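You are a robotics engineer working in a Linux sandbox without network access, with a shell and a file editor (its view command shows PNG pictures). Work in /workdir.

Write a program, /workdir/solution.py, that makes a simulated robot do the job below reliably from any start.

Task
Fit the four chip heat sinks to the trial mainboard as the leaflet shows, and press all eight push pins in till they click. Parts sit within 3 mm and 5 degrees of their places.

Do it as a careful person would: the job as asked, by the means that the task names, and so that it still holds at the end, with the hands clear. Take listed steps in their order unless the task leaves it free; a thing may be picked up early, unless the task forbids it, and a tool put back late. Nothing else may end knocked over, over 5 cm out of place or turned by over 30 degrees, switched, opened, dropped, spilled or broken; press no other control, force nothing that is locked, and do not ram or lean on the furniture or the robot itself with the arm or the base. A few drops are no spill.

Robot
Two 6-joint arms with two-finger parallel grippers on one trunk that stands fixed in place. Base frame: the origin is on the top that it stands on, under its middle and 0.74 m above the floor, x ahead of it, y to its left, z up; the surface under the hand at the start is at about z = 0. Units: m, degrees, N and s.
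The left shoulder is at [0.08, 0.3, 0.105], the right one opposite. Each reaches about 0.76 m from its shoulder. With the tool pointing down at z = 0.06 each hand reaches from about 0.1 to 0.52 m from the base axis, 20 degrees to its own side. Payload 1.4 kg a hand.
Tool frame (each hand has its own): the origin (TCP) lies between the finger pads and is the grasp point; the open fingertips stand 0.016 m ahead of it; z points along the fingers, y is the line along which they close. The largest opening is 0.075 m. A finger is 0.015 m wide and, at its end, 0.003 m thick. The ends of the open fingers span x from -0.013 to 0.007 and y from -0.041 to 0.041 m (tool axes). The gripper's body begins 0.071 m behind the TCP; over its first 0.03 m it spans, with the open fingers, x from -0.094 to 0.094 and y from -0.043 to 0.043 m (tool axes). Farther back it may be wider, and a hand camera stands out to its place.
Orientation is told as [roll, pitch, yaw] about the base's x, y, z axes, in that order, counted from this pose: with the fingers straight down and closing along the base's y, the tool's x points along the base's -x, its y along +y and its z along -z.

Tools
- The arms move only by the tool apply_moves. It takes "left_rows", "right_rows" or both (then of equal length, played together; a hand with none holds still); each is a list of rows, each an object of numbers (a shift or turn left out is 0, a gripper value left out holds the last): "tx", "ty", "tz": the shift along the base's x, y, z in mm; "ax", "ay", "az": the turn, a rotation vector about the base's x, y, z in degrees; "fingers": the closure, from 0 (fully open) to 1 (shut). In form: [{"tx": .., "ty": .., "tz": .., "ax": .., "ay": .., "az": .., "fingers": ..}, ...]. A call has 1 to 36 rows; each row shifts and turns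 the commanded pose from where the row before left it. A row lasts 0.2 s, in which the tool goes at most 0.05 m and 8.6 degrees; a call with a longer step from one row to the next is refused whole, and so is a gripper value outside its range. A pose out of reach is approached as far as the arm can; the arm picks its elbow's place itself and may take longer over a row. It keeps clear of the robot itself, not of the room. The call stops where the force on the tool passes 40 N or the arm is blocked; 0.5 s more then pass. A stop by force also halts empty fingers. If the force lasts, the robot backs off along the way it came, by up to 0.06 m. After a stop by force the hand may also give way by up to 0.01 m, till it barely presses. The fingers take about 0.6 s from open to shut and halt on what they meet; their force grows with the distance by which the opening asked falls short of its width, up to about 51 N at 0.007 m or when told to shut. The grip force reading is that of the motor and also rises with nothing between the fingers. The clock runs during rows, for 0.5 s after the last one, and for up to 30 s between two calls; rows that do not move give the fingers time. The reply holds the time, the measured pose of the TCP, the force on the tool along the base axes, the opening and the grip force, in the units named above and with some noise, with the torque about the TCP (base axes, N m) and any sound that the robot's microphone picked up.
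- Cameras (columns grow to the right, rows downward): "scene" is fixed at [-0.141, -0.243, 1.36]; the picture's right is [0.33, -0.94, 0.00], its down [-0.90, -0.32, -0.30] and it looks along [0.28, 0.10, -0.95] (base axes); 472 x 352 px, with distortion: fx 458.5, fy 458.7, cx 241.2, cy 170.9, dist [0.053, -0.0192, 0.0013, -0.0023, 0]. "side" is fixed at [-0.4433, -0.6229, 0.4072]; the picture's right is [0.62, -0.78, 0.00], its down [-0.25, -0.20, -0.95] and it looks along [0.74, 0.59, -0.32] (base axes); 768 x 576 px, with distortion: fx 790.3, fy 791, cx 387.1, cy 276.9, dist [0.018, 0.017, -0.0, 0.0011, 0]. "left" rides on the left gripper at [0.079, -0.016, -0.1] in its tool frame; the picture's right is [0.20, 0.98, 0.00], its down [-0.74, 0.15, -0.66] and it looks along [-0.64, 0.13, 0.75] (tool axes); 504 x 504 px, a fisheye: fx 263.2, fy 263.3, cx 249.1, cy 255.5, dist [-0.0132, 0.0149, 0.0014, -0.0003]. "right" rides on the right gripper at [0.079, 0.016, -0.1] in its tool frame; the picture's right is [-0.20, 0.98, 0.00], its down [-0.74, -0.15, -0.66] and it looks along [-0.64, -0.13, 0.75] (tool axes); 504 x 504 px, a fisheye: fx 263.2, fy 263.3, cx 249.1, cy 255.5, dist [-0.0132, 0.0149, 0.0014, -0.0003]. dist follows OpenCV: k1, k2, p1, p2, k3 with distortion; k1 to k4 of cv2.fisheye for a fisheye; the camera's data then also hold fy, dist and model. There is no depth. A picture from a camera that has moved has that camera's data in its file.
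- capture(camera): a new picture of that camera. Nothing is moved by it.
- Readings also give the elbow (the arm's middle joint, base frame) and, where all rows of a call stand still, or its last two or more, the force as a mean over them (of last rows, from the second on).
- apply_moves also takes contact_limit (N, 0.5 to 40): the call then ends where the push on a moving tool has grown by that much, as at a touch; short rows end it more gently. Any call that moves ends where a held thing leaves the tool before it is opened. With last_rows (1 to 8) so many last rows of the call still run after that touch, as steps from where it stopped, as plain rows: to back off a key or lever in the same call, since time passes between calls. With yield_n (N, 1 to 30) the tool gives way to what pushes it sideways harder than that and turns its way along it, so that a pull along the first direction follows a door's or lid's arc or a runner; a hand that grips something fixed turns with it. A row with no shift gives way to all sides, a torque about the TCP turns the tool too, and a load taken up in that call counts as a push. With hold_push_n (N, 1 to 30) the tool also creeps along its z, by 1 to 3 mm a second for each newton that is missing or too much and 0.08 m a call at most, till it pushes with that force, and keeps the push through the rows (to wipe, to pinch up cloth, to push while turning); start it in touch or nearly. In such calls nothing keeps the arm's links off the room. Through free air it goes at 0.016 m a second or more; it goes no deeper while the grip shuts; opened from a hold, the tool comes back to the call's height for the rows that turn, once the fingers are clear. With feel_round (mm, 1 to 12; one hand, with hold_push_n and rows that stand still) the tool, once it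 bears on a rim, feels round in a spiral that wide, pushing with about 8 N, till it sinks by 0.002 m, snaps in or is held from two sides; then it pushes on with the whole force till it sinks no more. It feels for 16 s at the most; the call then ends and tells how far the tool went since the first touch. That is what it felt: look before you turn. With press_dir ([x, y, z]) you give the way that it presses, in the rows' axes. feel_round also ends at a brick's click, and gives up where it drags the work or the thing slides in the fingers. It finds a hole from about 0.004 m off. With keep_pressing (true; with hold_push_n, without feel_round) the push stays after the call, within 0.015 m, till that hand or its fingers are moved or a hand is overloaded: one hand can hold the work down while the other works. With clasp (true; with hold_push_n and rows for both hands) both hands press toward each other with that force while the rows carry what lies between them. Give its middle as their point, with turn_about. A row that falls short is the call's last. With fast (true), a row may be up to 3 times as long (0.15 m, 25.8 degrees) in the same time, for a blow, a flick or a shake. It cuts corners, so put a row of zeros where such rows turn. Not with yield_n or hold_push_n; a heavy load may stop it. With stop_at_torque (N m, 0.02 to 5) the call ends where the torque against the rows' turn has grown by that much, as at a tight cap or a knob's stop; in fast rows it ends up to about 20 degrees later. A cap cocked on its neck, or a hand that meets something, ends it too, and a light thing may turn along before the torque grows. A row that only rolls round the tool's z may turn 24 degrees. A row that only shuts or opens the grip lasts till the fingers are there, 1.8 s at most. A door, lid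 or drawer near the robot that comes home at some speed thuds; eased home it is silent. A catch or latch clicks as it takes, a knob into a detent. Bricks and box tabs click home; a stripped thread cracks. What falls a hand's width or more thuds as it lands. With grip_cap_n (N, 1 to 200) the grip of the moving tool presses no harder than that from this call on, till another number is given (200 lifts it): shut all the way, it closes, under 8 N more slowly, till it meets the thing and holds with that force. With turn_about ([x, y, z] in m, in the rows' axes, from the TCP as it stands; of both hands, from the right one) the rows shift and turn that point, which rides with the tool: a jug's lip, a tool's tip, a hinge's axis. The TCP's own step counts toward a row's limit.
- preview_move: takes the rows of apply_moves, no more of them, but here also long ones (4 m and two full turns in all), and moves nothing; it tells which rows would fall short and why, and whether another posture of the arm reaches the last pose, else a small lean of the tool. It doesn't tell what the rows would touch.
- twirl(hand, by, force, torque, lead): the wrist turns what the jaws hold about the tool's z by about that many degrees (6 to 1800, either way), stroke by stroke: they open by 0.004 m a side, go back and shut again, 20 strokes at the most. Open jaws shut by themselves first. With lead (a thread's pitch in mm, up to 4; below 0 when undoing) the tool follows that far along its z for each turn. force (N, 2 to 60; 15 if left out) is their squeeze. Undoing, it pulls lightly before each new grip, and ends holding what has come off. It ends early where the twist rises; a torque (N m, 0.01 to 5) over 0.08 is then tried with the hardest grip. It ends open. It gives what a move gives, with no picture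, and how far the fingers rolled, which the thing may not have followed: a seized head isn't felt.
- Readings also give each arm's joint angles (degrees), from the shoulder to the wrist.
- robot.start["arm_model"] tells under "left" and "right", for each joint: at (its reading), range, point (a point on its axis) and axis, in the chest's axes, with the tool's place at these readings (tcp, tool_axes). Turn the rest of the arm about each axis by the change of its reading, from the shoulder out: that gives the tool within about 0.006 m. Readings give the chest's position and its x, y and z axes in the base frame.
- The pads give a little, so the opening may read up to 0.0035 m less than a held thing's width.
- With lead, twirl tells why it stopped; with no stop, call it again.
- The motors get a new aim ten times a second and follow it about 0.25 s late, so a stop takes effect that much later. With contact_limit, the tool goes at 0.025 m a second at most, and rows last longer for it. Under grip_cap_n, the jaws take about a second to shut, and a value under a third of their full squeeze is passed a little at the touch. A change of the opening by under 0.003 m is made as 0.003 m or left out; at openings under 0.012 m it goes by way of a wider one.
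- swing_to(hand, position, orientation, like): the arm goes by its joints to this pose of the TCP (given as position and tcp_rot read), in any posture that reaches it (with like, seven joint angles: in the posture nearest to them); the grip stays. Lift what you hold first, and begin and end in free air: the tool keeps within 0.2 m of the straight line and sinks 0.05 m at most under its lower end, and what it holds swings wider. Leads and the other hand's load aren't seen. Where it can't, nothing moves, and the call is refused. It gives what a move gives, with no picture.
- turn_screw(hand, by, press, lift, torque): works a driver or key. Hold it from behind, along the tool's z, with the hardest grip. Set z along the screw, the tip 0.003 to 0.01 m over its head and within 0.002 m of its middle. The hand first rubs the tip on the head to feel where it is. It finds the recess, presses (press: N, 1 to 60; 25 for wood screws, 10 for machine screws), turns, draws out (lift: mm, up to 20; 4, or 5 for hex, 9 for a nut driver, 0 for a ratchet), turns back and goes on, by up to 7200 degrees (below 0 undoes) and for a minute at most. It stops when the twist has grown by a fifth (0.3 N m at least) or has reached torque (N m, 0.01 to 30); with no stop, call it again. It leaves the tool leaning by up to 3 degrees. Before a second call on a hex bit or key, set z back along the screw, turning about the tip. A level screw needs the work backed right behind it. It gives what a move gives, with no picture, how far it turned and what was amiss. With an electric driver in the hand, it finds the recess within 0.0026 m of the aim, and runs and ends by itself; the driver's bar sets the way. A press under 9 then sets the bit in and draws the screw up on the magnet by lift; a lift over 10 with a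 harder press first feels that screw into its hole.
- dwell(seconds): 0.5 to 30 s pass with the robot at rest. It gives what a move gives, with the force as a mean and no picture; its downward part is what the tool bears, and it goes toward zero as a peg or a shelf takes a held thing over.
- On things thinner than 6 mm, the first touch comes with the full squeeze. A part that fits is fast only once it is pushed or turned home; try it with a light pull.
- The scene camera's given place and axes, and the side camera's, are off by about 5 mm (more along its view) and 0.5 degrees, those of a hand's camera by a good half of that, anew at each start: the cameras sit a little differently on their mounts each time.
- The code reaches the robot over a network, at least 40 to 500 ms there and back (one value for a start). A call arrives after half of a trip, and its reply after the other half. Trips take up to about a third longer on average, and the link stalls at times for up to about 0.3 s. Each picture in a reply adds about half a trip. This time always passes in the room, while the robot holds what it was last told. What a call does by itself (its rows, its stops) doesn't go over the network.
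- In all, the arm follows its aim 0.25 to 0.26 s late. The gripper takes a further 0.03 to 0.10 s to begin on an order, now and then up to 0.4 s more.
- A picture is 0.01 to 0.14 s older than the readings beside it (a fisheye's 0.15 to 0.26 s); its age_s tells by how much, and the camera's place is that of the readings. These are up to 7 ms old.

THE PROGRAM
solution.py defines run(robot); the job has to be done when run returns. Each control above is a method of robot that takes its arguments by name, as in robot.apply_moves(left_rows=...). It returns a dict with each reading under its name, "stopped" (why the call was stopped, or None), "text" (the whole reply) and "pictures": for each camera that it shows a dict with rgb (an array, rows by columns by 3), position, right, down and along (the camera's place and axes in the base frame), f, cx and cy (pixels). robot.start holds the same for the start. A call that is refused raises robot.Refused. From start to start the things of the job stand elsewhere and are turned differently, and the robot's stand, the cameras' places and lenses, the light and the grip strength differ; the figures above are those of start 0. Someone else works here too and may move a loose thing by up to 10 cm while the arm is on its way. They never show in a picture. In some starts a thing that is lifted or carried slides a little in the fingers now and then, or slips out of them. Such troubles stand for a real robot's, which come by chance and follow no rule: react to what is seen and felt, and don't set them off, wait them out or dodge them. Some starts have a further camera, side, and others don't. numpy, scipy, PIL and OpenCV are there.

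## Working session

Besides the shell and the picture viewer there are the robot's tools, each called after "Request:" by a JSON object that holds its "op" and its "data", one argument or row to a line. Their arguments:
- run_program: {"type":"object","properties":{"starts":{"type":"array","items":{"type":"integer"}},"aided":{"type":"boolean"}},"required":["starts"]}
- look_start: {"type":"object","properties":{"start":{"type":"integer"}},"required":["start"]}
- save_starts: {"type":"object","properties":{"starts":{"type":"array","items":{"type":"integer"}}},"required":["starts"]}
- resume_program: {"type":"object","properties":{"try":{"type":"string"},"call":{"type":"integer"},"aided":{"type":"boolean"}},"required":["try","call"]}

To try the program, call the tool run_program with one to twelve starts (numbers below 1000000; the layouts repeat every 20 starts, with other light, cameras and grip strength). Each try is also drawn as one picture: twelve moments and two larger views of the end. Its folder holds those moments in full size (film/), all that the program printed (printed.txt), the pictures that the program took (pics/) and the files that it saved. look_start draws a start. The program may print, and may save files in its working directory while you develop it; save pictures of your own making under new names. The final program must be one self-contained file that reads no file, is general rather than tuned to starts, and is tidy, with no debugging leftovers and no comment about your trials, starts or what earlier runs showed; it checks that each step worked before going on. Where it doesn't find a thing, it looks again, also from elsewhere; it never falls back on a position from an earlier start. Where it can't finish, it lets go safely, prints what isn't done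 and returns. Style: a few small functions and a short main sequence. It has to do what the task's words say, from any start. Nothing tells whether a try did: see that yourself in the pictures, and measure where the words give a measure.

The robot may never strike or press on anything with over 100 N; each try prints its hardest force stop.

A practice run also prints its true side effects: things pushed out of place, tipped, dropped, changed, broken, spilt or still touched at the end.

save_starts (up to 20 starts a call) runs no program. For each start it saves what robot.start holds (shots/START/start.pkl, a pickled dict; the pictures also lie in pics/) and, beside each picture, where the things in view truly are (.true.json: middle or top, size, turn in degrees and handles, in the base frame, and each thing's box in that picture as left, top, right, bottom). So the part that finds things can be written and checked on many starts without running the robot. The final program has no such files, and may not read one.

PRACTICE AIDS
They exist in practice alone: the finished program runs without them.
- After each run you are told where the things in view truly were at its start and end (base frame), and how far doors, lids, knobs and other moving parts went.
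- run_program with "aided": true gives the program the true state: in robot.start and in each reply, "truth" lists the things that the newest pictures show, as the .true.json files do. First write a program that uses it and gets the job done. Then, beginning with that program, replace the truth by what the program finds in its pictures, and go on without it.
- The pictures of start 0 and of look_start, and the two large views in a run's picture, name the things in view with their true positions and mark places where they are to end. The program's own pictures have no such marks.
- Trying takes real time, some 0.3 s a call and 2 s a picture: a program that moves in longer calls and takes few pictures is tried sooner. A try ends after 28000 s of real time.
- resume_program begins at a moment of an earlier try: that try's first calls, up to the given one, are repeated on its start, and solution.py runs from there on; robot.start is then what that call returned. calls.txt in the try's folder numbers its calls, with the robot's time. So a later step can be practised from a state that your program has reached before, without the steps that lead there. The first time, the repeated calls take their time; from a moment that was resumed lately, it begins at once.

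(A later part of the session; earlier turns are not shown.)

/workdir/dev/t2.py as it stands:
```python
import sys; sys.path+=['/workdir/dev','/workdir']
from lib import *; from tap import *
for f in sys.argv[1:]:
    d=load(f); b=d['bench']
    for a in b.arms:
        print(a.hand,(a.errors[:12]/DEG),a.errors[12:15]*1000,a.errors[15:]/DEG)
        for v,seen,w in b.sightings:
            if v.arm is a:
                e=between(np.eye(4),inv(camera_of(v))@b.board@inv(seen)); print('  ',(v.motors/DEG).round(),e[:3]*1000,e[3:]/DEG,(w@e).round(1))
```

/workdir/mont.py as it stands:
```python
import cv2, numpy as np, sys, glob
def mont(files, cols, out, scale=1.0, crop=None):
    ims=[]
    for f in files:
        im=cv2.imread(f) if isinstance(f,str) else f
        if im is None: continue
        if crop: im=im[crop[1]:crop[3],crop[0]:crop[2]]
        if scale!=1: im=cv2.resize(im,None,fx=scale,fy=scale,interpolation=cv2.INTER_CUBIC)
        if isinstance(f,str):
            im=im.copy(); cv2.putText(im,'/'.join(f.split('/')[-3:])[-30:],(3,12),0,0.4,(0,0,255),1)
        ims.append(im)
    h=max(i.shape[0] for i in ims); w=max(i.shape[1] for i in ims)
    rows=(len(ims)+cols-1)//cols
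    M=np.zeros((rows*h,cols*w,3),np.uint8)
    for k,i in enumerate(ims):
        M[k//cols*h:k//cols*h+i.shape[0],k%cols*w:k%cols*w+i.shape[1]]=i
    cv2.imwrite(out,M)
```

```bash
cd /workdir && for s in 3 17 7; do tail -n 1 runs/017_start$s/tap.txt | cut -c1-420; done; grep -h "leant\|meet\|touch" runs/017*/tap.txt | cut -c1-50,100-330 | head; python3 dev/t2.py runs/017_start8/survey.pkl | cut -c1-150
```

```text
89 apply_moves {'left_rows': 24} stopped in row 17 (left hand): the arm was blocked (forearm on something outside); the commanded pose is now the measured one [0.4488, 0.1807, 0.2034] [0.7, -2.4, 2.3] 0.0 42.9 ['the left forearm leant on something, up to 76 N', 'hardest press of base, trunk or arm so far: 76 N', 'stops so far: 1', 'stopped in row 17 (left hand): the arm was blocked (forearm on something outside); the
108 apply_moves {'right_rows': 23} stopped in row 17 (right hand): the arm was blocked (forearm on something outside); the commanded pose is now the measured one [0.4878, -0.1854, 0.2026] [2.6, 3.0, 2.4] 0.0 41.3 ['the right forearm leant on something, up to 51 N', 'hardest press of base, trunk or arm so far: 45 N', 'stops so far: 1', 'stopped in row 17 (right hand): the arm was blocked (forearm on something outside)
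88 apply_moves {'left_rows': 24} stopped in row 19 (left hand): the arm was blocked (forearm on something outside); the commanded pose is now the measured one [0.4858, 0.387, 0.2052] [3.7, -1.9, 4.0] 0.0 37.0 ['the left forearm leant on something, up to 45 N', 'hardest press of base, trunk or arm so far: 45 N', 'stops so far: 1', 'stopped in row 19 (left hand): the arm was blocked (forearm on something outside); the 
108 apply_moves {'right_rows': 23} stopped in row something outside); the commanded pose is now the measured one [0.4878, -0.1854, 0.2026] [2.6, 3.0, 2.4] 0.0 41.3 ['the right forearm leant on something, up to 51 N', 'hardest press of base, trunk or arm so far: 45 N', 'stops so fa
89 apply_moves {'left_rows': 24} stopped in row 17ething outside); the commanded pose is now the measured one [0.4488, 0.1807, 0.2034] [0.7, -2.4, 2.3] 0.0 42.9 ['the left forearm leant on something, up to 76 N', 'hardest press of base, trunk or arm so far: 76 N', 'stops so far: 1
88 apply_moves {'left_rows': 24} stopped in row 19ething outside); the commanded pose is now the measured one [0.4858, 0.387, 0.2052] [3.7, -1.9, 4.0] 0.0 37.0 ['the left forearm leant on something, up to 45 N', 'hardest press of base, trunk or arm so far: 45 N', 'stops so far: 1'
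left [ 0.25  0.18 -0.6  -1.25  1.03 -1.21  0.   -0.01 -0.01  0.01  0.12  0.  ] [ 0.59 -2.01  8.31] [-0.05  0.34 -0.27 -0.3  -0.16  0.15 -0.04 -0.55 -0
   [  6. -17. 122.  53.  55.  60.] [0.26 0.4  0.84] [ 0.09 -0.06 -0.1 ] [ 0.2  0.6  0.5 -0.4 -0.1 -0.8]
   [ 9. 12. 83. 78. 63. 65.] [0.06 0.51 0.78] [ 0.09  0.02 -0.05] [ 0.   0.5  0.4 -0.6  0.2 -0.3]
   [ 52.  17.  80.  54. 102. 102.] [-0.52 -0.34 -0.18] [-0.07  0.12  0.08] [-0.5 -0.4 -0.6 -0.1  0.5  0.3]
   [ 61.  -0. 111.  37. 119.  91.] [-0.11 -0.54  0.08] [-0.05  0.04  0.13] [-0.2 -0.7  0.5  0.3  0.3  1.2]
   [49. 32. 57. 70. 95. -2.] [-1.2   0.11 -0.51] [-0.08  0.12  0.14] [-1.6  0.3 -1.  -0.4 -0.6 -0. ]
   [ 48.  54.  30.  80.  77. -60.] [ 0.17 -0.05  0.  ] [ 0.07  0.07 -0.01] [ 0.3 -0.  -0.1  0.7  0.8  0.3]
   [ 91.  29.  72.  79. 122. -73.] [0.67 0.45 0.82] [ 0.19 -0.12  0.06] [ 0.5  0.3  0.7  0.5 -0.2  1. ]
   [ 68.  -9. 115.  47.  95. -75.] [-0.52 -0.3  -0.17] [-0.13  0.05  0.05] [-0.6 -0.2 -0.7 -0.8 -0.2  0. ]
   [ 60.  21.  93.  31.  93. -94.] [-0.14 -0.31 -0.2 ] [-0.22  0.07  0.03] [-0.2 -0.4 -0.1 -1.2  0.4  0.3]
   [ 34.   5.  86.  73.  68. -71.] [-0.95 -0.24  0.07] [-0.03  0.15  0.08] [-0.7 -0.3 -0.1 -0.   0.5 -0.3]
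right [-0.33 -0.05 -1.04  1.39 -1.29 -2.22  0.   -0.01  0.01  0.12  0.03  0.  ] [-1.04 -0.26  2.53] [-0.01  0.03  0.3   0.26 -0.21 -0.06 -0.21 -0.58 -
   [-26. -18. 124.  82.  56.  46.] [0.55 0.51 1.26] [ 0.14 -0.02  0.02] [ 0.4  0.5  1.1 -0.4 -0.1  0.8]
   [21. -6. 92. 76. 85.  7.] [ 0.32 -0.49 -0.14] [-0.11 -0.09  0.02] [ 0.3 -0.5  0.1 -0.3 -0.5  0.2]
   [ 66.  50.  41.  84. 110. -19.] [-0.4   0.82  0.29] [ 0.15  0.1  -0.  ] [-0.4  0.9  0.1 -0.5 -0.  -0.3]
   [ 79.  18.  94.  68. 116. -48.] [ 0.25 -0.44  0.09] [-0.    0.04 -0.11] [ 0.3 -0.4  0.4  0.6  0.9 -0.6]
   [ 87. -19. 118.  83. 118. -75.] [0.57 0.56 0.82] [ 0.07 -0.19 -0.06] [ 0.4  0.7  0.2 -0.7 -0.8 -0.6]
   [ 43.   7.  86.  62.  75. -98.] [ 0.11 -0.34 -0.34] [-0.08 -0.02  0.09] [ 0.1 -0.3 -0.3  0.   0.2  0.8]
   [ 41. -25. 120.  57.  77. -79.] [ 0.25  0.18 -0.37] [-0.05 -0.02 -0.  ] [ 0.3  0.3 -1.1 -0.6 -0.  -0. ]
   [37. 24. 60. 83. 99. 86.] [ 0.25 -0.23 -0.91] [-0.13 -0.03 -0.11] [ 0.2 -0.3 -2.  -0.3 -0.3 -0.9]
   [ 56.  -6. 103.  71. 121.  89.] [ 0.23 -1.17 -0.35] [-0.19 -0.03 -0.1 ] [ 0.3 -1.5  0.1  0.1 -0.1 -1. ]
   [  0.  15. 103.  71.  57. 108.] [0.7  0.35 0.67] [ 0.19 -0.07 -0.04] [0.7 0.8 0.8 0.9 0.5 0.3]
```

```bash
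cd /workdir && cat build.sh && cat solution.py && cat src/a_geometry.py src/b_*.py src/c_*.py
```

```text
#!/bin/bash
cd /workdir && cat src/[a-y]_*.py > dev/lib.py
import sys; sys.path.insert(0,'/workdir/dev')
from lib import *; from tap import *
def run(robot):
    robot=Tap(robot); b=Bench(robot); scenes=[View(robot.start['pictures']['scene'])]
    for a in b.arms: b.park(a,0.3)
    scenes.append(b.overview())
    for a in b.arms: b.park(a)
    scenes.append(b.overview()); b.board=b.rough_board=find_board(scenes[-1]); print(b.board[:2,3]*1000,between(np.eye(4),b.board)[5]/DEG)
    b.draw_relief()
    cal=calibrate(b); print(b.board[:2,3]*1000,between(np.eye(4),b.board)[5]/DEG)
    for v in cal: b.note_ground(v)
    b.draw_relief()
    sv=[]
    for a in b.arms:
        w=grid(np.arange(0.04,0.6,0.03),np.arange(-0.66,0.67,0.03),[0])
        w=w[(w[:,1]*a.side>-0.02)&(at(b.relief,w)<0.09)&(norm(w[:,:2]-a.pivots[0,:2])>0.09)]
        sv+=survey(b,a,w); b.park(a)
    print(len(sv),'views',robot.n,'calls',time.time()-robot.t0,'s cpu',time.process_time())
    dump('survey.pkl',b,scenes=scenes,cal=cal,sv=sv,truth=robot.truth)
    for a in b.arms: print(a.errors[:6]/DEG,a.errors[18:21]*1000,a.errors[21:23]/DEG,sum(s[0].arm is a for s in b.sightings))
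"""Fits four chip heat sinks to a trial mainboard and presses in their eight push pins.

Poses are 4 x 4 matrices in the base frame; most functions also take stacks of them.
"""
import cv2
import numpy as np
from scipy import ndimage
from scipy.spatial.transform import Rotation

MM, DEG = 0.001, np.pi / 180
X, Y, Z = np.eye(3)
DOWN = np.diag([-1.0, 1.0, -1.0, 1.0])
SKEW = np.cross(np.eye(3), np.eye(3)[:, None]).reshape(3, 9)


class Trouble(Exception):
    """A step did not work out."""


# ---------------------------------------------------------------- geometry

def shift(vector):
    m = np.tile(np.eye(4), np.shape(vector)[:-1] + (1, 1))
    m[..., :3, 3] = vector
    return m


def spin(vector):
    """The turn by a rotation vector."""
    vector = np.asarray(vector, float)
    angle = norm(vector)[..., None, None] + 1e-12
    k = (vector @ SKEW).reshape(vector.shape + (3,)) / angle
    m = shift(0 * vector)
    m[..., :3, :3] += np.sin(angle) * k + (1 - np.cos(angle)) * k @ k
    return m


def twist(x):
    return shift(x[..., :3]) @ spin(x[..., 3:6])


def frame(position, axes):
    m = shift(position)
    m[:3, :3] = Rotation.from_matrix(np.transpose(axes)).as_matrix()
    return m


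def flat(x, y, yaw, z=0.0):
    return shift([x, y, z]) @ spin(yaw * Z)


def carry(m, points):
    return np.asarray(points) @ np.swapaxes(m[..., :3, :3], -1, -2) + m[..., None, :3, 3]


def between(a, b):
    """Shift and rotation vector that lead from pose a to pose b."""
    turn = b[..., :3, :3] @ np.swapaxes(a[..., :3, :3], -1, -2)
    vector = Rotation.from_matrix(turn.reshape(-1, 3, 3)).as_rotvec().reshape(turn.shape[:-1])
    return np.concatenate([b[..., :3, 3] - a[..., :3, 3], vector], -1)


def blend(a, b, part):
    step = np.multiply.outer(part, between(a, b))
    return shift(a[:3, 3]) @ twist(step) @ shift(-a[:3, 3]) @ a


def norm(v):
    return np.linalg.norm(v, axis=-1)


def unit(v):
    return v / (norm(v)[..., None] + 1e-12)


def inv(m):
    return np.linalg.inv(m)


def grid(*values):
    """All combinations of the values, one a row."""
    return np.stack(np.meshgrid(*values, indexing="ij"), -1).reshape(-1, len(values))


def linearise(f, x):
    y = f(x)
    return y, np.array([(f(x + 1e-5 * e) - y) / 1e-5 for e in np.eye(len(x))]).T


# ---------------------------------------------------------------- pictures

class View:
    """A picture with its lens and the pose of its camera."""

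    def __init__(self, picture, place=None):
        self.lens = picture
        self.rgb = cv2.GaussianBlur(picture["rgb"].astype(np.float32), (0, 0), 0.6)
        self.place = camera_pose(picture) if place is None else place
        rows, columns = self.rgb.shape[:2]
        self.open = np.zeros((rows, columns), np.uint8)
        self.open[4:-4, 4:-4] = 1
        if picture["model"] == "fisheye":
            self.open &= cv2.circle(0 * self.open, (columns // 2, rows // 2), int(0.545 * columns), 1, -1)

    def project(self, points):
        x, y, z = np.moveaxis((points - self.place[:3, 3]) @ self.place[:3, :3], -1, 0)
        lens, k = self.lens, self.lens["dist"]
        if lens["model"] == "fisheye":
            r = np.hypot(x, y) + 1e-12
            t = np.arctan2(r, z)
            s = t * np.polyval([k[3], k[2], k[1], k[0], 1], np.minimum(t * t, 2)) / r
            u, v = x * s, y * s
        else:
            x, y = x / z, y / z
            r = x * x + y * y
            s = np.polyval([k[4], k[1], k[0], 1], np.minimum(r, 2))
            u = x * s + 2 * k[2] * x * y + k[3] * (r + 2 * x * x)
            v = y * s + 2 * k[3] * x * y + k[2] * (r + 2 * y * y)
        return np.stack([lens["f"] * u + lens["cx"], lens["fy"] * v + lens["cy"]], -1)

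    def sample(self, uv, image=None):
        image = self.rgb if image is None else image
        return cv2.remap(image, uv.astype(np.float32), None, cv2.INTER_LINEAR)

    def shows(self, uv):
        u, v = np.moveaxis(np.clip(uv, 0, np.array(self.open.shape[::-1]) - 1).astype(int), -1, 0)
        return self.open[v, u] > 0

    def hide(self, points):
        """Leaves out the part of the picture that a convex body covers."""
        cv2.fillConvexPoly(self.open, cv2.convexHull(self.project(points).round().astype(np.int32)), 0)


def camera_pose(picture):
    return frame(picture["position"], [picture["right"], picture["down"], picture["along"]])


def edge(a, b, outward, colour, n):
    """n rows of point, tangent, outward direction and the step in colour from outside to inside."""
    a, b = np.array(a, float), np.array(b, float)
    points = a + (np.arange(n)[:, None] + 0.5) / n * (b - a)
    return np.c_[points, np.tile(np.r_[unit(b - a), outward, colour], (n, 1))]


def rectangle(centre, size, colour, n, part=0.9):
    half = np.r_[size, 0] / 2
    return np.vstack([edge(centre + half * (s * o - part * t), centre + half * (s * o + part * t), s * o, colour, n)
                      for o, t in ((X, Y), (Y, X)) for s in (-1, 1)])


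def circle(centre, radius, colour, n=8):
    angle = np.arange(n) * 2 * np.pi / n
    out = np.c_[np.cos(angle), np.sin(angle), 0 * angle]
    return np.c_[centre + radius * out, np.cross(Z, out), out, np.tile(colour, (n, 1))]


def find_edges(view, edges, place, reach):
    """Searches across each expected edge; gives the pixels found, the normals and which are real."""
    points = carry(place, edges[:, :3])
    uv = view.project(points)
    along, out = (view.project(points + 1e-4 * edges[:, k:k + 3] @ place[:3, :3].T) - uv for k in (3, 6))
    along = unit(along)
    normal = along[:, ::-1] * [1, -1]
    normal *= np.sign((normal * out).sum(1))[:, None]
    steps = np.arange(-reach - 1, reach + 1.1, 0.5)
    line = uv[:, None] + steps[:, None] * normal[:, None]
    colours = sum(view.sample(line + k * along[:, None]) for k in (-1, 0, 1)) / 3
    profile = (colours * edges[:, None, 9:12]).sum(2)
    fall = (profile[:, :-2] - profile[:, 2:]) / (colours.mean((1, 2))[:, None] + 20)
    fall *= view.shows(line[:, 1:-1])
    k = (fall * (1 - 0.5 * (steps[1:-1] / reach) ** 2))[:, 1:-1].argmax(1) + 1
    a, b, c = (fall[np.arange(len(k)), k + d] for d in (-1, 0, 1))
    offset = steps[k + 1] + 0.5 * np.clip(0.5 * (a - c) / np.minimum(a - 2 * b + c, -1e-6), -1, 1)
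    return uv + offset[:, None] * normal, normal, b > 0.03


def fit(views, edges, place, spread, reaches):
    """Finds the x for which a shape at place(x) lies on the edges in the views.

    edges(view, pose) gives the shape's edges, spread how far x may lie from zero, reaches the
    pixels searched in each round. Gives x, the share of the edges that were found, and x's covariance.
    """
    x, prior = np.zeros(len(spread)), np.diag(np.array(spread, float) ** -2)
    for reach in reaches:
        seen, expected = [], 0
        for view in views:
            rows = edges(view, place(x))
            uv, normal, real = find_edges(view, rows, place(x), reach)
            shown = view.shows(view.project(carry(place(x), rows[:, :3])))
            seen.append((view, rows[real & shown, :3], uv[real & shown], normal[real & shown]))
            expected += max(shown.sum(), len(rows) / 3)

        def misses(x):
            m = place(x)
            return np.concatenate([((v.project(carry(m, p)) - uv) * n).sum(1) for v, p, uv, n in seen])

        for scale in (0.6, 0.3, 0.15):
            r, j = linearise(misses, x)
            weighted = j.T / (1 + (r / (scale * reach + 0.1)) ** 2) / 0.5 ** 2
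            x = x - np.linalg.solve(weighted @ j + prior, weighted @ r + prior @ x)
    return x, (np.abs(misses(x)) < 0.8).sum() / expected, inv(weighted @ j + prior)


def fit_camera(views, edges, place, spread, reaches):
    """Fits a shape that stands still in the views; gives its pose in the camera, the share found and the covariance."""
    camera = views[0].place
    local = inv(camera) @ place
    x, share, covariance = fit(views, edges, lambda x: camera @ twist(x) @ local, np.repeat(spread, 3), reaches)
    return twist(x) @ local, share, covariance


# ---------------------------------------------------------------- shapes

CARRIER_TOP, BOARD_TOP, CHIP_TOP = 8 * MM, 11.5 * MM, 14 * MM
BOARD_SIZE, CARRIER_SIZE = np.array([0.17, 0.24]), np.array([0.2, 0.27])
SINKS = {  # in the leaflet's order: seat on the board, one of the two holes, body
    "black": np.array([[40, 58, 14], [-9, 38, 0], [50, 50, 26]]) * MM,
    "gold": np.array([[42, -60, 14], [4, 33, 0], [40, 40, 18]]) * MM,
    "blue": np.array([[-42, 64, 14], [-2, 31, 0], [36, 36, 24]]) * MM,
    "silver": np.array([[-40, -54, 14], [0, 42, 0], [34, 58, 16]]) * MM,
}
TIP = 15.5 * MM
FINGER = np.array([  # cross-sections: z, least x, thickness
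    [15.5, -3.5, 2.8], [0, -9.5, 5.5], [-12, -17, 7.6], [-30, -30, 15], [-52, -60, 24], [-60, -94, 24]]) * MM
FINGER_FACE = 6 * MM


def board_edges(view, place):
    rows = [rectangle(Z * BOARD_TOP, BOARD_SIZE, [-0.7, 1, -0.3], 24),
            rectangle(Z * CARRIER_TOP, CARRIER_SIZE + 0.3 * MM, [0.8, 0, -0.6], 12)]
    for seat, hole, body in SINKS.values():
        rows.append(rectangle(seat, body[:2] - 13.5 * MM, [0.33, 0.33, 0.33], 4, 0.8))
        rows += [circle(seat + s * hole, 2 * MM, [-0.5, -0.5, 0]) for s in (1, -1)]
    return np.vstack(rows)


def finger_edges(view, place):
    corners = np.array([[6, 0, 15.2], [6, 2.8, 15.2], [6, 7.55, -12], [6, 23.35, -50]]) * MM + Y * view.gap / 2
    rows = []
    for side in (1, -1):
        a, b, c, d = corners * [1, side, 1]
        rows += [edge(0.7 * a + 0.3 * b, 0.3 * a + 0.7 * b, Z, [-0.33] * 3, 3),
                 edge(b, c, side * Y, [-0.33] * 3, 14)[1:-1], edge(c, d, side * Y, [-0.33] * 3, 14)[1:-1]]
    return np.vstack(rows)


def hand_parts(gap):
    """The gripper as convex bodies, each given by its corners in the tool frame."""
    parts = []
    for side in (1, -1):
        cuts = [grid([x, FINGER_FACE], side * (gap / 2 + np.array([0, thick])), [z]) for z, x, thick in FINGER]
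        parts += [np.vstack(pair) for pair in zip(cuts, cuts[1:])]
    return parts + [grid([-0.094, 0.008], [-0.046, 0.046], [-0.06, -0.1]),
                    grid([-0.076, -0.012], [-0.032, 0.032], [-0.1, -0.22])]


def hand_points(gap, camera):
    """Points all over the gripper and its camera, in the tool frame."""
    parts = hand_parts(gap) + [camera + grid(*[[-0.02, 0.02]] * 3)]
    middles = [(part[:, None] + part).reshape(-1, 3) / 2 for part in parts]
    return np.unique(np.vstack(middles).round(4), axis=0)
```

```bash
cd /workdir && cat src/d_*.py src/e_*.py
```

```text
# ---------------------------------------------------------------- arms

JOINTS = [0, 1, 3, 4, 5, 6]
BACKLASH = np.array([0.15, 0.03, 0.02, 0.02, 0.08, 0.05]) * DEG
SAG = np.array([0, 0.045, 0.16, 0.16, 0.4, 0]) * DEG
LEAD = np.array([[-0.2, -0.85, -0.6, -0.25, -0.4, -0.35], [0.2, 0.25, 0.5, 0.5, 0.3, 0.3]]) * DEG
SCATTER = np.array([0.1, 0.16, 0.2, 0.16, 0.14, 0.15]) * DEG
JOINT_SETS = grid(*[[0, 1]] * 6)
STILL = [{"tx": 0.0}]


class Arm:
    """One arm. Its q are the true angles of the links, which differ from those of the motors."""

    def __init__(self, robot, hand):
        model, chest = robot.start["arm_model"][hand], np.array(robot.start["chest position"])
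        self.robot, self.hand = robot, hand
        self.side = 1 if hand == "left" else -1
        self.zero = np.radians(model["at"])[JOINTS]
        self.limits = np.radians(model["range"])[JOINTS].T
        self.pivots = np.array(model["point"])[JOINTS] + chest
        self.axes = unit(np.array(model["axis"])[JOINTS])
        self.zero_tool = frame(model["tcp"] + chest, model["tool_axes"])
        self.errors = np.zeros(24)  # six each: joint offsets, joint sag, camera mount, base
        self.lead, self.slack, self.motors = LEAD.copy(), np.zeros(6), self.zero
        self.read(robot.start)
        self.aim = self.told
        self.given_mount = inv(self.told) @ camera_pose(robot.start["pictures"][hand])

    def chain(self, q):
        """The tool's pose, its Jacobian and the places of the joints."""
        m, pivots, axes = self.base, [], []
        turns = shift(self.pivots) @ spin((q - self.zero)[..., None] * self.axes) @ shift(-self.pivots)
        for k in range(6):
            m = m @ turns[..., k, :, :]
            pivots.append(m[..., :3, :3] @ self.pivots[k] + m[..., :3, 3])
            axes.append(m[..., :3, :3] @ self.axes[k])
        m, pivots, axes = m @ self.zero_tool, np.stack(pivots, -2), np.stack(axes, -2)
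        jacobian = np.concatenate([np.cross(axes, m[..., None, :3, 3] - pivots), axes], -1)
        return m, np.swapaxes(jacobian, -1, -2), pivots

    def solve(self, goal, near=None):
        """Joint angles for tool poses; NaN where there are none."""
        q = np.zeros(goal.shape[:-2] + (6,)) + (self.zero if near is None else near)
        if near is None:
            out = goal[..., :3, 3] - self.pivots[0]
            q[..., 0] = self.axes[0, 2] * np.arctan2(out[..., 1], out[..., 0])
        for _ in range(18):
            tool, j, _ = self.chain(q)
            miss, jt = between(tool, goal), np.swapaxes(j, -1, -2)
            if norm(miss).max() < 1e-6:
                break
            step = np.linalg.solve(jt @ j + 1e-5 * np.eye(6), jt @ miss[..., None])[..., 0]
            q += step / np.maximum(1, np.abs(step).max(-1, keepdims=True) / 0.5)
        return np.where(norm(miss)[..., None] < 1e-4, q, np.nan)

    def bend(self, q):
        """By how much the links stand off their motors: fixed offsets and the sag under their weight."""
        tool, j, p = self.chain(q)
        centres = np.stack([(p[..., 1, :] + p[..., 2, :]) / 2, (p[..., 2, :] + p[..., 3, :]) / 2, p[..., 4, :],
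                            (tool @ [-0.044, 0, -0.09, 1])[..., :3]], -2)
        weights = 9.81 * np.array([1, 1, 0.45, 0.9]) * (np.arange(6)[:, None] <= [1, 2, 3, 5])
        levers = weights @ centres - weights.sum(1)[:, None] * p
        torque = j[..., 4, :] * levers[..., 0] - j[..., 3, :] * levers[..., 1]
        return self.errors[:6] + (SAG + self.errors[6:12]) * torque

    def margin(self, q):
        """How far the motors stay from the ends of their ranges."""
        motors = q - self.errors[:6]
        return np.nan_to_num(np.minimum(motors - self.limits[0], self.limits[1] - motors).min(-1), nan=-1)

    @property
    def q(self):
        return self.motors - self.slack + self.bend(self.motors)

    @property
    def tool(self):
        return self.chain(self.q)[0]

    @property
    def mount(self):
        return self.given_mount @ twist(self.errors[12:18])

    @property
    def base(self):
        return shift(self.pivots[0]) @ twist(self.errors[18:]) @ shift(-self.pivots[0])

    def read(self, reply):
        turn = Rotation.from_euler("xyz", reply[self.hand + "_tcp_rot"], degrees=True)
        self.told = shift(reply[self.hand + "_position"]) @ spin(turn.as_rotvec()) @ DOWN
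        rounded = np.radians(reply[self.hand + "_joint angles"])[JOINTS]
        motors = self.solve(self.base @ self.told, rounded)
        motors = motors if np.abs(motors - rounded).max() < DEG else rounded
        self.slack = np.clip(self.slack + motors - self.motors, -BACKLASH, BACKLASH)
        self.motors, self.gap, self.reply = motors, reply[self.hand + "_finger_gap"], reply

    def play(self, rows, **options):
        for k in range(0, len(rows), 36):
            self.read(self.robot.apply_moves(**{self.hand + "_rows": rows[k:k + 36]}, **options))
            if self.reply["stopped"] or "out of reach" in self.reply["text"]:
                self.aim = self.told
                return False
        return True

    def follow(self, path, rest=2, **options):
        """Moves through joint angles, aiming ahead of each joint by what its friction will hold back."""
        path = np.vstack([self.q, path])
        moves = np.diff(path, axis=0)
        ways = np.sign(moves) * (np.abs(moves) > 1e-6) * (np.ptp(path, axis=0) > 0.03 * DEG)
        lead = np.where(ways == 0, self.lead.mean(0) + self.slack,
                        np.where(ways > 0, self.lead[1] + BACKLASH, self.lead[0] - BACKLASH))
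        aims = path[1:] - self.bend(path[1:] - self.errors[:6]) + lead
        rows = []
        for aim in inv(self.base) @ self.chain(np.clip(aims, *self.limits))[0]:
            step = between(self.aim, aim) / np.repeat([MM, DEG], 3)
            n = int(max(norm(step[:3]) / 48, norm(step[3:]) / 8.4)) + 1
            rows += [dict(zip(("tx", "ty", "tz", "ax", "ay", "az"), (step / n).tolist()))] * n
            self.aim = aim
        before, done = self.motors, self.play(rows + STILL * rest, **options)
        for k in np.flatnonzero(done & (ways[-1] * (self.motors - before) > 0.25 * DEG)):
            way = int(ways[-1, k] > 0)
            self.lead[way, k] += 0.2 * np.clip(aims[-1, k] - self.motors[k] - self.lead[way, k], -0.4 * DEG, 0.4 * DEG)
        return done

    def glide(self, goal, pace=8 * MM, **options):
        """Moves the tool along a straight line."""
        step = between(self.tool, goal)
        n = int(max(norm(step[:3]) / pace, norm(step[3:]) / (3 * DEG))) + 1
        path = self.solve(blend(self.tool, goal, np.arange(1, n + 1) / n), self.q)
        if self.margin(path).min() < -0.5 * DEG:
            raise Trouble(f"the {self.hand} arm cannot go straight there")
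        return self.follow(path, **options)

    def settle(self, goal, point=TIP * Z, within=0.5 * MM, tries=8):
        """Brings a point of the tool exactly to its place, moving as few joints as will do."""
        owed = np.zeros(6)
        for _ in range(tries):
            tool, j, _ = self.chain(self.q)
            miss = between(tool @ shift(point), goal @ shift(point)) * [1, 1, 1, 0.03, 0.03, 0.03]
            if norm(miss[:3]) < within and norm(miss[3:]) < 1.5 * within:
                return True
            j = np.vstack([j[:3] + np.cross(j[3:].T, tool[:3, :3] @ point).T, 0.03 * j[3:]]) * JOINT_SETS[:, None]
            steps = np.linalg.pinv(j) @ miss
            cost = norm((j @ steps[..., None])[..., 0] - miss) ** 2 + 0.5 * ((j * SCATTER) ** 2).sum((1, 2))
            step = steps[1 + cost[1:].argmin()]
            aim = self.q + step + 0.5 * owed * (owed * step > 1e-9)
            self.follow([aim])
            owed = np.clip(aim - self.q, -0.5 * DEG, 0.5 * DEG)
        return False

    def grip(self, gap, force=200):
        self.play([{"fingers": float(np.clip(1 - gap / 0.075, 0, 1))}] + STILL, grip_cap_n=force)

    def look(self):
        view = View(self.robot.capture(camera=self.hand)["pictures"][self.hand], self.tool @ self.mount)
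        view.gap, view.arm, view.motors, view.slack = self.gap, self, self.motors, self.slack
        return view


def hide_fingers(view):
    tool = view.place @ inv(view.arm.mount)
    for part in hand_parts(view.gap):
        view.hide(carry(tool, part + 0.7 * MM * np.sign(part - part.mean(0))))
    return view


# ---------------------------------------------------------------- the bench

CELL, CORNER, CELLS = 2 * MM, np.array([-0.1, -0.8]), (440, 800)
GROUND = np.c_[CORNER + CELL * grid(*map(np.arange, CELLS)), np.zeros(np.prod(CELLS))].reshape(CELLS + (3,))
WIDTHS = (2 * MM, 4 * MM, 10 * MM)
NOTHING = np.zeros((0, 3))
RANDOM = np.random.default_rng(0)
PARKED = np.array([-75, 0, 88, 75, 90, 0]) * DEG


def cell(points):
    return np.clip(np.rint((points[..., :2] - CORNER) / CELL).astype(int), 0, np.array(CELLS) - 1)


def at(chart, points):
    return chart[tuple(np.moveaxis(cell(points), -1, 0))]


def disc(radius):
    return cv2.getStructuringElement(cv2.MORPH_ELLIPSE, (2 * round(radius / CELL) + 1,) * 2)


def morph(mask, operation, radius):
    return cv2.morphologyEx(mask.astype(np.uint8), operation, disc(radius)) > 0


def footprint(place, size):
    corners = carry(place, grid(*np.outer(size[:2], [-0.5, 0.5]), [0]))
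    return cv2.fillConvexPoly(np.zeros(CELLS, np.uint8), cv2.convexHull(cell(corners)[:, ::-1].astype(np.int32)), 1) > 0


def from_above(view, height):
    """The colour of every cell at some height, and whether the view shows it."""
    uv = view.project(GROUND + height * Z)
    return view.sample(uv) + 1, view.shows(uv)


def is_mat(rgb):
    r, g, b = np.moveaxis(rgb, -1, 0)
    return (b > 1.17 * r) & (g > 1.08 * r) & (b > 1.05 * g) & (b < 1.6 * g) & (b > 55)


def is_green(rgb):
    r, g, b = np.moveaxis(rgb, -1, 0)
    return (g > 1.25 * r) & (g > 1.12 * b)


def is_brown(rgb):
    r, g, b = np.moveaxis(rgb, -1, 0)
    return (r > 1.1 * g) & (g > 1.15 * b)


class Bench:
    """The robot's arms and what it knows of the table."""

    def __init__(self, robot):
        self.robot = robot
        self.arms = [Arm(robot, hand) for hand in ("left", "right")]
        self.board, self.things, self.sightings = None, [], []
        self.bare, self.cartons = np.zeros(CELLS, bool), np.zeros(CELLS, bool)
        self.relief = np.clip(2.7 * (GROUND[..., 0] - 0.45), 0.095, 0.3)

    def overview(self):
        view = View(self.robot.capture(camera="scene")["pictures"]["scene"])
        self.note_ground(view, 8 * MM)
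        return view

    def note_ground(self, view, doubt=3 * MM):
        rgb, shown = from_above(view, 0)
        steep = unit(view.place[:3, 3] - GROUND)[..., 2] > 0.5
        self.bare |= morph(is_mat(rgb) & shown & steep, cv2.MORPH_ERODE, doubt)
        labels = ndimage.label(self.bare)[0]
        self.bare = labels == np.bincount(labels[self.bare]).argmax()
        rgb, shown = from_above(view, 0.09)
        self.cartons |= morph(is_brown(rgb) & shown, cv2.MORPH_OPEN, 0.035)

    def draw_relief(self):
        """Heights of what stands about: low things, cartons, and the leaflet that leans back from its foot."""
        taken = ~self.bare & ~footprint(self.board, CARRIER_SIZE + 0.024)
        large = ndimage.binary_dilation(morph(taken, cv2.MORPH_OPEN, 0.05), iterations=16, mask=taken)
        depth = np.arange(CELLS[0])[:, None]
        behind = depth - np.maximum.accumulate(depth * ~(large & (GROUND[..., 0] > self.board[0, 3])))
        self.relief = np.clip(2.8 * CELL * behind, 0.03, 0.3) * taken
        self.relief[large & morph(self.cartons, cv2.MORPH_DILATE, 0.03)] = 0.095
        self.relief[footprint(self.board, CARRIER_SIZE + 0.024)] = 0.04

    def heights(self, arm):
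        """Charts of how high the arm has to stay, one for each of the WIDTHS of room at its sides."""
        chart = self.relief.astype(np.float32)
        other = self.arms[arm is self.arms[0]]
        tool, _, pivots = other.chain(other.q)
        links = cell(np.vstack([pivots, carry(tool, [-0.094 * X, 0.09 * X])]))[:, ::-1].astype(np.int32)
        cv2.polylines(chart, [links], False, 0.5, round(0.13 / CELL))
        for centre, height in ((np.zeros(2), 1.0), (arm.pivots[0], 0.16)):
            cv2.circle(chart, cell(centre)[::-1].tolist(), round(0.05 / CELL), height, -1)
        return [cv2.dilate(chart, disc(width)) for width in WIDTHS]

    def headroom(self, arm, q, gap, load=NOTHING, charts=None):
        """For each of the WIDTHS, how far the hand and its load stay above everything."""
        tool, _, pivots = arm.chain(np.nan_to_num(q))
        local = np.vstack([hand_points(gap, arm.mount[:3, 3]), load])
        points = carry(tool, local)
        spare = np.maximum(0, 0.3 * (TIP - local[:, 2]))
        rooms = [(points[..., 2] - at(chart, points) - np.minimum(spare, width)).min(-1)
                 for width, chart in zip(WIDTHS, charts or self.heights(arm))]
        shoulder, upper_arm = pivots[..., 1:2, :], pivots[..., 2:3, :] - pivots[..., 1:2, :]
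        along = np.clip(((points - shoulder) * upper_arm).sum(-1) / norm(upper_arm) ** 2, 0, 1)
        apart = norm(points - shoulder - along[..., None] * upper_arm).min(-1) > 0.055
        return np.where(apart & (arm.margin(q) > DEG), rooms, -1)

    def travel(self, arm, goal, load=NOTHING):
        """Goes through free air to the joint angles, by a detour where the direct way is too tight."""
        charts, best, room = self.heights(arm), None, -np.inf
        enough = min(0.025, self.headroom(arm, np.array([arm.q, goal]), arm.gap, load, charts)[-1].min()) - 2 * MM
        for stops in detours(arm.q, goal):
            route = np.vstack([np.linspace(a, b, int(norm(b - a) / (3.5 * DEG)) + 2)[1:] for a, b in zip(stops, stops[1:])])
            least = self.headroom(arm, route, arm.gap, load, charts)[-1].min()
            if least > room:
                best, room = route, least
            if room >= enough:
                break
        if room < min(enough, 0):
            raise Trouble(f"the {arm.hand} arm finds no free way")
        if not arm.follow(np.vstack([best[1:-2:2], best[-2:]])):
            raise Trouble(f"the {arm.hand} arm was stopped on its way")

    def park(self, arm, turned=1.0):
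        self.travel(arm, PARKED * [turned, 1, 1, 1, 1, 1])

    def viewpoints(self, arm, points):
        """Free postures, and for each the camera's distance from those of the points that it sees well."""
        low, high = np.radians([[-120, -25, 25, 10, 55, -110], [120, 65, 125, 84, 125, 110]])
        q = RANDOM.uniform(low, high, (20000, 6))
        tool = arm.chain(q)[0]
        q = q[(tool[:, 2, 3] > 0.06) & (tool[:, 2, 3] < 0.2) & (tool[:, 2, 2] < -0.7) & (tool[:, 0, 3] > 0.05)]
        q = q[self.headroom(arm, q, 0.075)[-1] > 0.025]
        cameras = arm.chain(q)[0] @ arm.mount
        rays = carry(inv(cameras), points)
        seen = (unit(rays) @ [0, -0.42, 0.91] > 0.82) & (unit(rays)[..., 1] < -0.12)
        steep = unit(cameras[:, None, :3, 3] - points)[..., 2] > 0.6
        return q, np.where(seen & steep, norm(rays), 9.0)


def detours(start, goal):
    yield [start, goal]
    for size in np.linspace(0.15, 1, 150):
        up = size * np.radians(RANDOM.uniform([0, -50, -35, -20, 0, 0], [0, -5, 40, 10, 0, 0]))
        aside = size * np.radians(RANDOM.normal(0, [20, 15, 20, 15, 10, 0]))
        yield [start, start + up, (start + goal) / 2 + up + aside, goal + up, goal]


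def in_turn(start, postures):
    """The postures, each followed by the nearest one left."""
    postures = list(postures)
    while postures:
        start = postures.pop(np.argmin([np.abs(q - start).max() for q in postures]))
        yield start
```

```bash
cd /workdir && cat src/f_*.py dev/tap.py dev/t1.py dev/mont.py; ls dev runs | head -80
```

```text
# ---------------------------------------------------------------- calibration

ERROR_SPREAD = np.r_[np.radians([0.5, 0.7, 1, 3, 3, 3, 1e-3, 0.02, 0.05, 0.07, 0.15, 1e-3]),
                     [2.5 * MM] * 3, [0.3 * DEG] * 3, [6 * MM, 6 * MM, 4 * MM], [0.4 * DEG, 0.8 * DEG, 1e-4]]


def find_board(view):
    """The board's rough pose: a green oblong of its size, with the yellow connector on its near side."""
    rgb, shown = from_above(view, BOARD_TOP)
    labels, count = ndimage.label(ndimage.binary_closing(is_green(rgb) & shown, disc(6 * MM)))
    for label in range(1, count + 1):
        cells = np.argwhere(labels == label)
        middle, size, angle = cv2.minAreaRect(cells.astype(np.float32))
        if np.abs(np.sort(size) * CELL - BOARD_SIZE).max() < 0.025:
            yaw = (angle + 90 * (size[0] > size[1])) * DEG
            places = [flat(*(CORNER + CELL * np.array(middle)), yaw + flip) for flip in (0, np.pi)]
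            return max(places, key=lambda m: (rgb[footprint(m @ shift([-0.077, 0.05, 0]), [0.016, 0.05])] @ [1, 0, -1]).mean())
    return None


def sighting(view, seen, covariance, noise):
    return view, seen, inv(np.linalg.cholesky(4 * covariance + np.diag(np.repeat(noise, 3) ** 2)))


def adjust(bench, mounts):
    """Finds the arms' errors and the board's pose that best explain all sightings of board and fingers."""
    def misses(x):
        bench.board, rows = flat(*x[48:]), [(x[48:50] - bench.rough_board[:2, 3]) / (5 * MM)]
        for arm, errors in zip(bench.arms, x[:48].reshape(2, -1)):
            arm.errors = errors
            rows.append(errors / ERROR_SPREAD)
            pairs = [(inv(arm.mount), s) for s in mounts if s[0].arm is arm]
            pairs += [(inv(camera_of(s[0])) @ bench.board, s) for s in bench.sightings if s[0].arm is arm]
            rows += [weight @ between(np.eye(4), expected @ inv(seen)) for expected, (_, seen, weight) in pairs]
        return np.concatenate(rows)

    x = np.r_[bench.arms[0].errors, bench.arms[1].errors, bench.board[:2, 3], between(np.eye(4), bench.board)[5]]
    for _ in range(3):
        r, j = linearise(misses, x)
        weighted = j.T / (1 + (r / 3) ** 2)
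        x = x - np.linalg.solve(weighted @ j + np.eye(len(x)), weighted @ r)
    return misses(x)


def camera_of(view):
    arm = view.arm
    return arm.chain(view.motors - view.slack + arm.bend(view.motors))[0] @ arm.mount


def board_views(bench, arm, count):
    """Looks at the board from postures that differ as much as they can."""
    corners = carry(bench.board, grid([-0.06, 0, 0.06], [-0.09, 0, 0.09], [CHIP_TOP]))
    q, distance = bench.viewpoints(arm, corners)
    q = q[np.argsort(-(distance ** -1.0).sum(1))[:10 * count]]
    chosen = [q[0]]
    while len(chosen) < count:
        chosen.append(q[norm((q[:, None] - chosen) * [2, 2, 2, 1, 1, 0.7]).min(1).argmax()])
    views = []
    for k, posture in enumerate(in_turn(arm.q, chosen)):
        arm.grip((0.075, 0.0)[k % 2])
        bench.travel(arm, posture)
        views.append(arm.look())
    bench.park(arm)
    return views


def calibrate(bench):
    """Learns from views of the fingers and the board where the hands and the board truly are."""
    mounts, views = [], []
    for arm in bench.arms:
        own = board_views(bench, arm, 10)
        for view in own:
            view.place = arm.mount
        seen, share, covariance = fit_camera(own, finger_edges, np.eye(4), (2.5 * MM, 0.3 * DEG), (14, 8, 4, 2, 2))
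        print("fingers", share)
        mounts.append(sighting(own[0], seen, covariance, (0.15 * MM, 0.05 * DEG)))
        adjust(bench, mounts)
        for view in own:
            hide_fingers(view)
        for view in own + own:
            if not any(view is s[0] for s in bench.sightings):
                view.place = camera_of(view)
                seen, share, covariance = fit_camera([view], board_edges, bench.board, (10 * MM, 3 * DEG), (30, 20, 10, 5, 3, 2))
                pass
                if share > 0.5:
                    bench.sightings.append(sighting(view, seen, covariance, (0.3 * MM, 0.07 * DEG)))
                    r = adjust(bench, mounts)
        print("rms", r.std())
        views += own
    for view in views:
        view.place = camera_of(view)
    return views


def survey(bench, arm, wanted):
    """Looks at as much of the wanted ground as the arm can see from near by."""
    q, distance = bench.viewpoints(arm, wanted)
    worth, chosen = np.clip(0.25 / distance, 0.6, 1) ** 2 * (distance < 0.36), []
    best = np.zeros(len(wanted))
    while True:
        gain = np.maximum(worth - best, 0).sum(1)
        if gain.max() < (3 if chosen else 0.1):
            break
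        chosen.append(q[gain.argmax()])
        best = np.maximum(best, worth[gain.argmax()])
    views = []
    arm.grip(0)
    for posture in in_turn(arm.q, chosen):
        bench.travel(arm, posture)
        views.append(hide_fingers(arm.look()))
    return views


import pickle, time, numpy as np
np.set_printoptions(precision=2,suppress=True,linewidth=170)
class Tap:
    """Wraps the robot; keeps the truth and counts calls."""
    def __init__(s,robot):
        s.robot=robot; s.start=robot.start; s.Refused=robot.Refused; s.n=0; s.truth=[]; s.log=open('tap.txt','w'); s.t0=time.time()
        s.note(robot.start)
    def note(s,r):
        t=r.get('truth')
        if t is not None:
            s.last=t['things'] if isinstance(t,dict) else t; s.truth.append((s.n,s.last))
    def __getattr__(s,name):
        def call(**k):
            r=getattr(s.robot,name)(**k); s.n+=1; s.note(r)
            extra=[l for l in r.get('text','').split('\n') if l and not any(l.startswith(a) for a in ('left_','right_','chest','clock')) and 'joints allow' not in l]
            h='left' if 'left_rows' in k else 'right'
            print(s.n,name,{a:(len(b) if a.endswith('rows') and isinstance(b,list) else b) for a,b in k.items()},r.get('stopped'),r.get(h+'_position'),r.get(h+'_force'),r.get(h+'_finger_gap'),r.get(h+'_grasp_force'),extra if name!='capture' else '',file=s.log,flush=True)
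            return r
        return call
def dump(name,bench,**more):
    for k in more.values():
        if isinstance(k,list):
            for v in k:
                if hasattr(v,'open'): v.open=np.packbits(v.open,axis=1)
    keep=[bench.robot]+[a.robot for a in bench.arms]
    bench.robot=None
    for a in bench.arms: a.robot=None
    vs=[v for k in more.values() if isinstance(k,list) for v in k if hasattr(v,'rgb')]; rg=[v.rgb for v in vs]
    for v in vs: v.rgb=None
    for v,_,_ in bench.sightings: v.rgb=v.rgb
    pickle.dump(dict(bench=bench,**more),open(name,'wb'))
    for v,r in zip(vs,rg): v.rgb=r; v.open=np.unpackbits(v.open,axis=1,count=r.shape[1])
    bench.robot=keep[0]
    for a in bench.arms: a.robot=keep[0]
def load(name):
    import cv2
    d=pickle.load(open(name,'rb'))
    for k in d.values():
        if isinstance(k,list):
            for v in k:
                if hasattr(v,'rgb'): v.rgb=cv2.GaussianBlur(v.lens['rgb'].astype(np.float32),(0,0),0.6); v.open=np.unpackbits(v.open,axis=1,count=v.rgb.shape[1])
    return d
import sys; sys.path+=['/workdir/dev','/workdir']
from lib import *; from tap import *; from mont import mont; import json,glob
def pic(f):
    p=json.load(open(f[:-4]+'.json')); p['rgb']=cv2.imread(f)[...,::-1].copy(); return p
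class R: pass
def showmap(b,arm=None):
    h=b.relief if arm is None else b.heights(arm)[-1]
    im=cv2.applyColorMap((np.sqrt(np.clip(h/0.3,0,1))*255).astype(np.uint8),cv2.COLORMAP_JET)
    return im[::-1,::-1].copy()
if __name__=='__main__':
    r=R(); r.start=pickle.load(open('shots/0/start.pkl','rb')); b=Bench(r); ims=[]
    for f in sorted(glob.glob('runs/014_start0/pics/*_scene.png'))[1:]:
        r.capture=lambda camera:{'pictures':{'scene':pic(f)}}; v=b.overview(); ims.append(from_above(v,0)[0][::-1,::-1,::-1].clip(0,255).astype(np.uint8))
    b.board=find_board(v); b.draw_relief(); ims+=[showmap(b),np.repeat(b.bare[::-1,::-1,None],3,2).astype(np.uint8)*255]
    mont(ims,2,'tmp/a.png')
dev:
__pycache__
ba1.py
ba2.py
ba3.py
ba4.py
core0.py
fing.py
kin.py
lib.py
plot.py
rig.py
t1.py
t2.py
t3.py
t4.py
t5.py
t6.py
tap.py
vis.py

runs:
002_start3
003_start0
004_start3
005_start11
005_start13
005_start18
005_start2
006_start1
007_start2
008_start13
008_start14
008_start2
008_start8
009_start11
009_start2
010_start2
011_start22
012_start0
013_start0
014_start0
015_start0
015_start12
016_start0
016_start10
016_start17
016_start3
017_start0
017_start10
017_start12
017_start17
017_start3
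017_start6
017_start7
017_start8cat: dev/mont.py: No such file or directory
```

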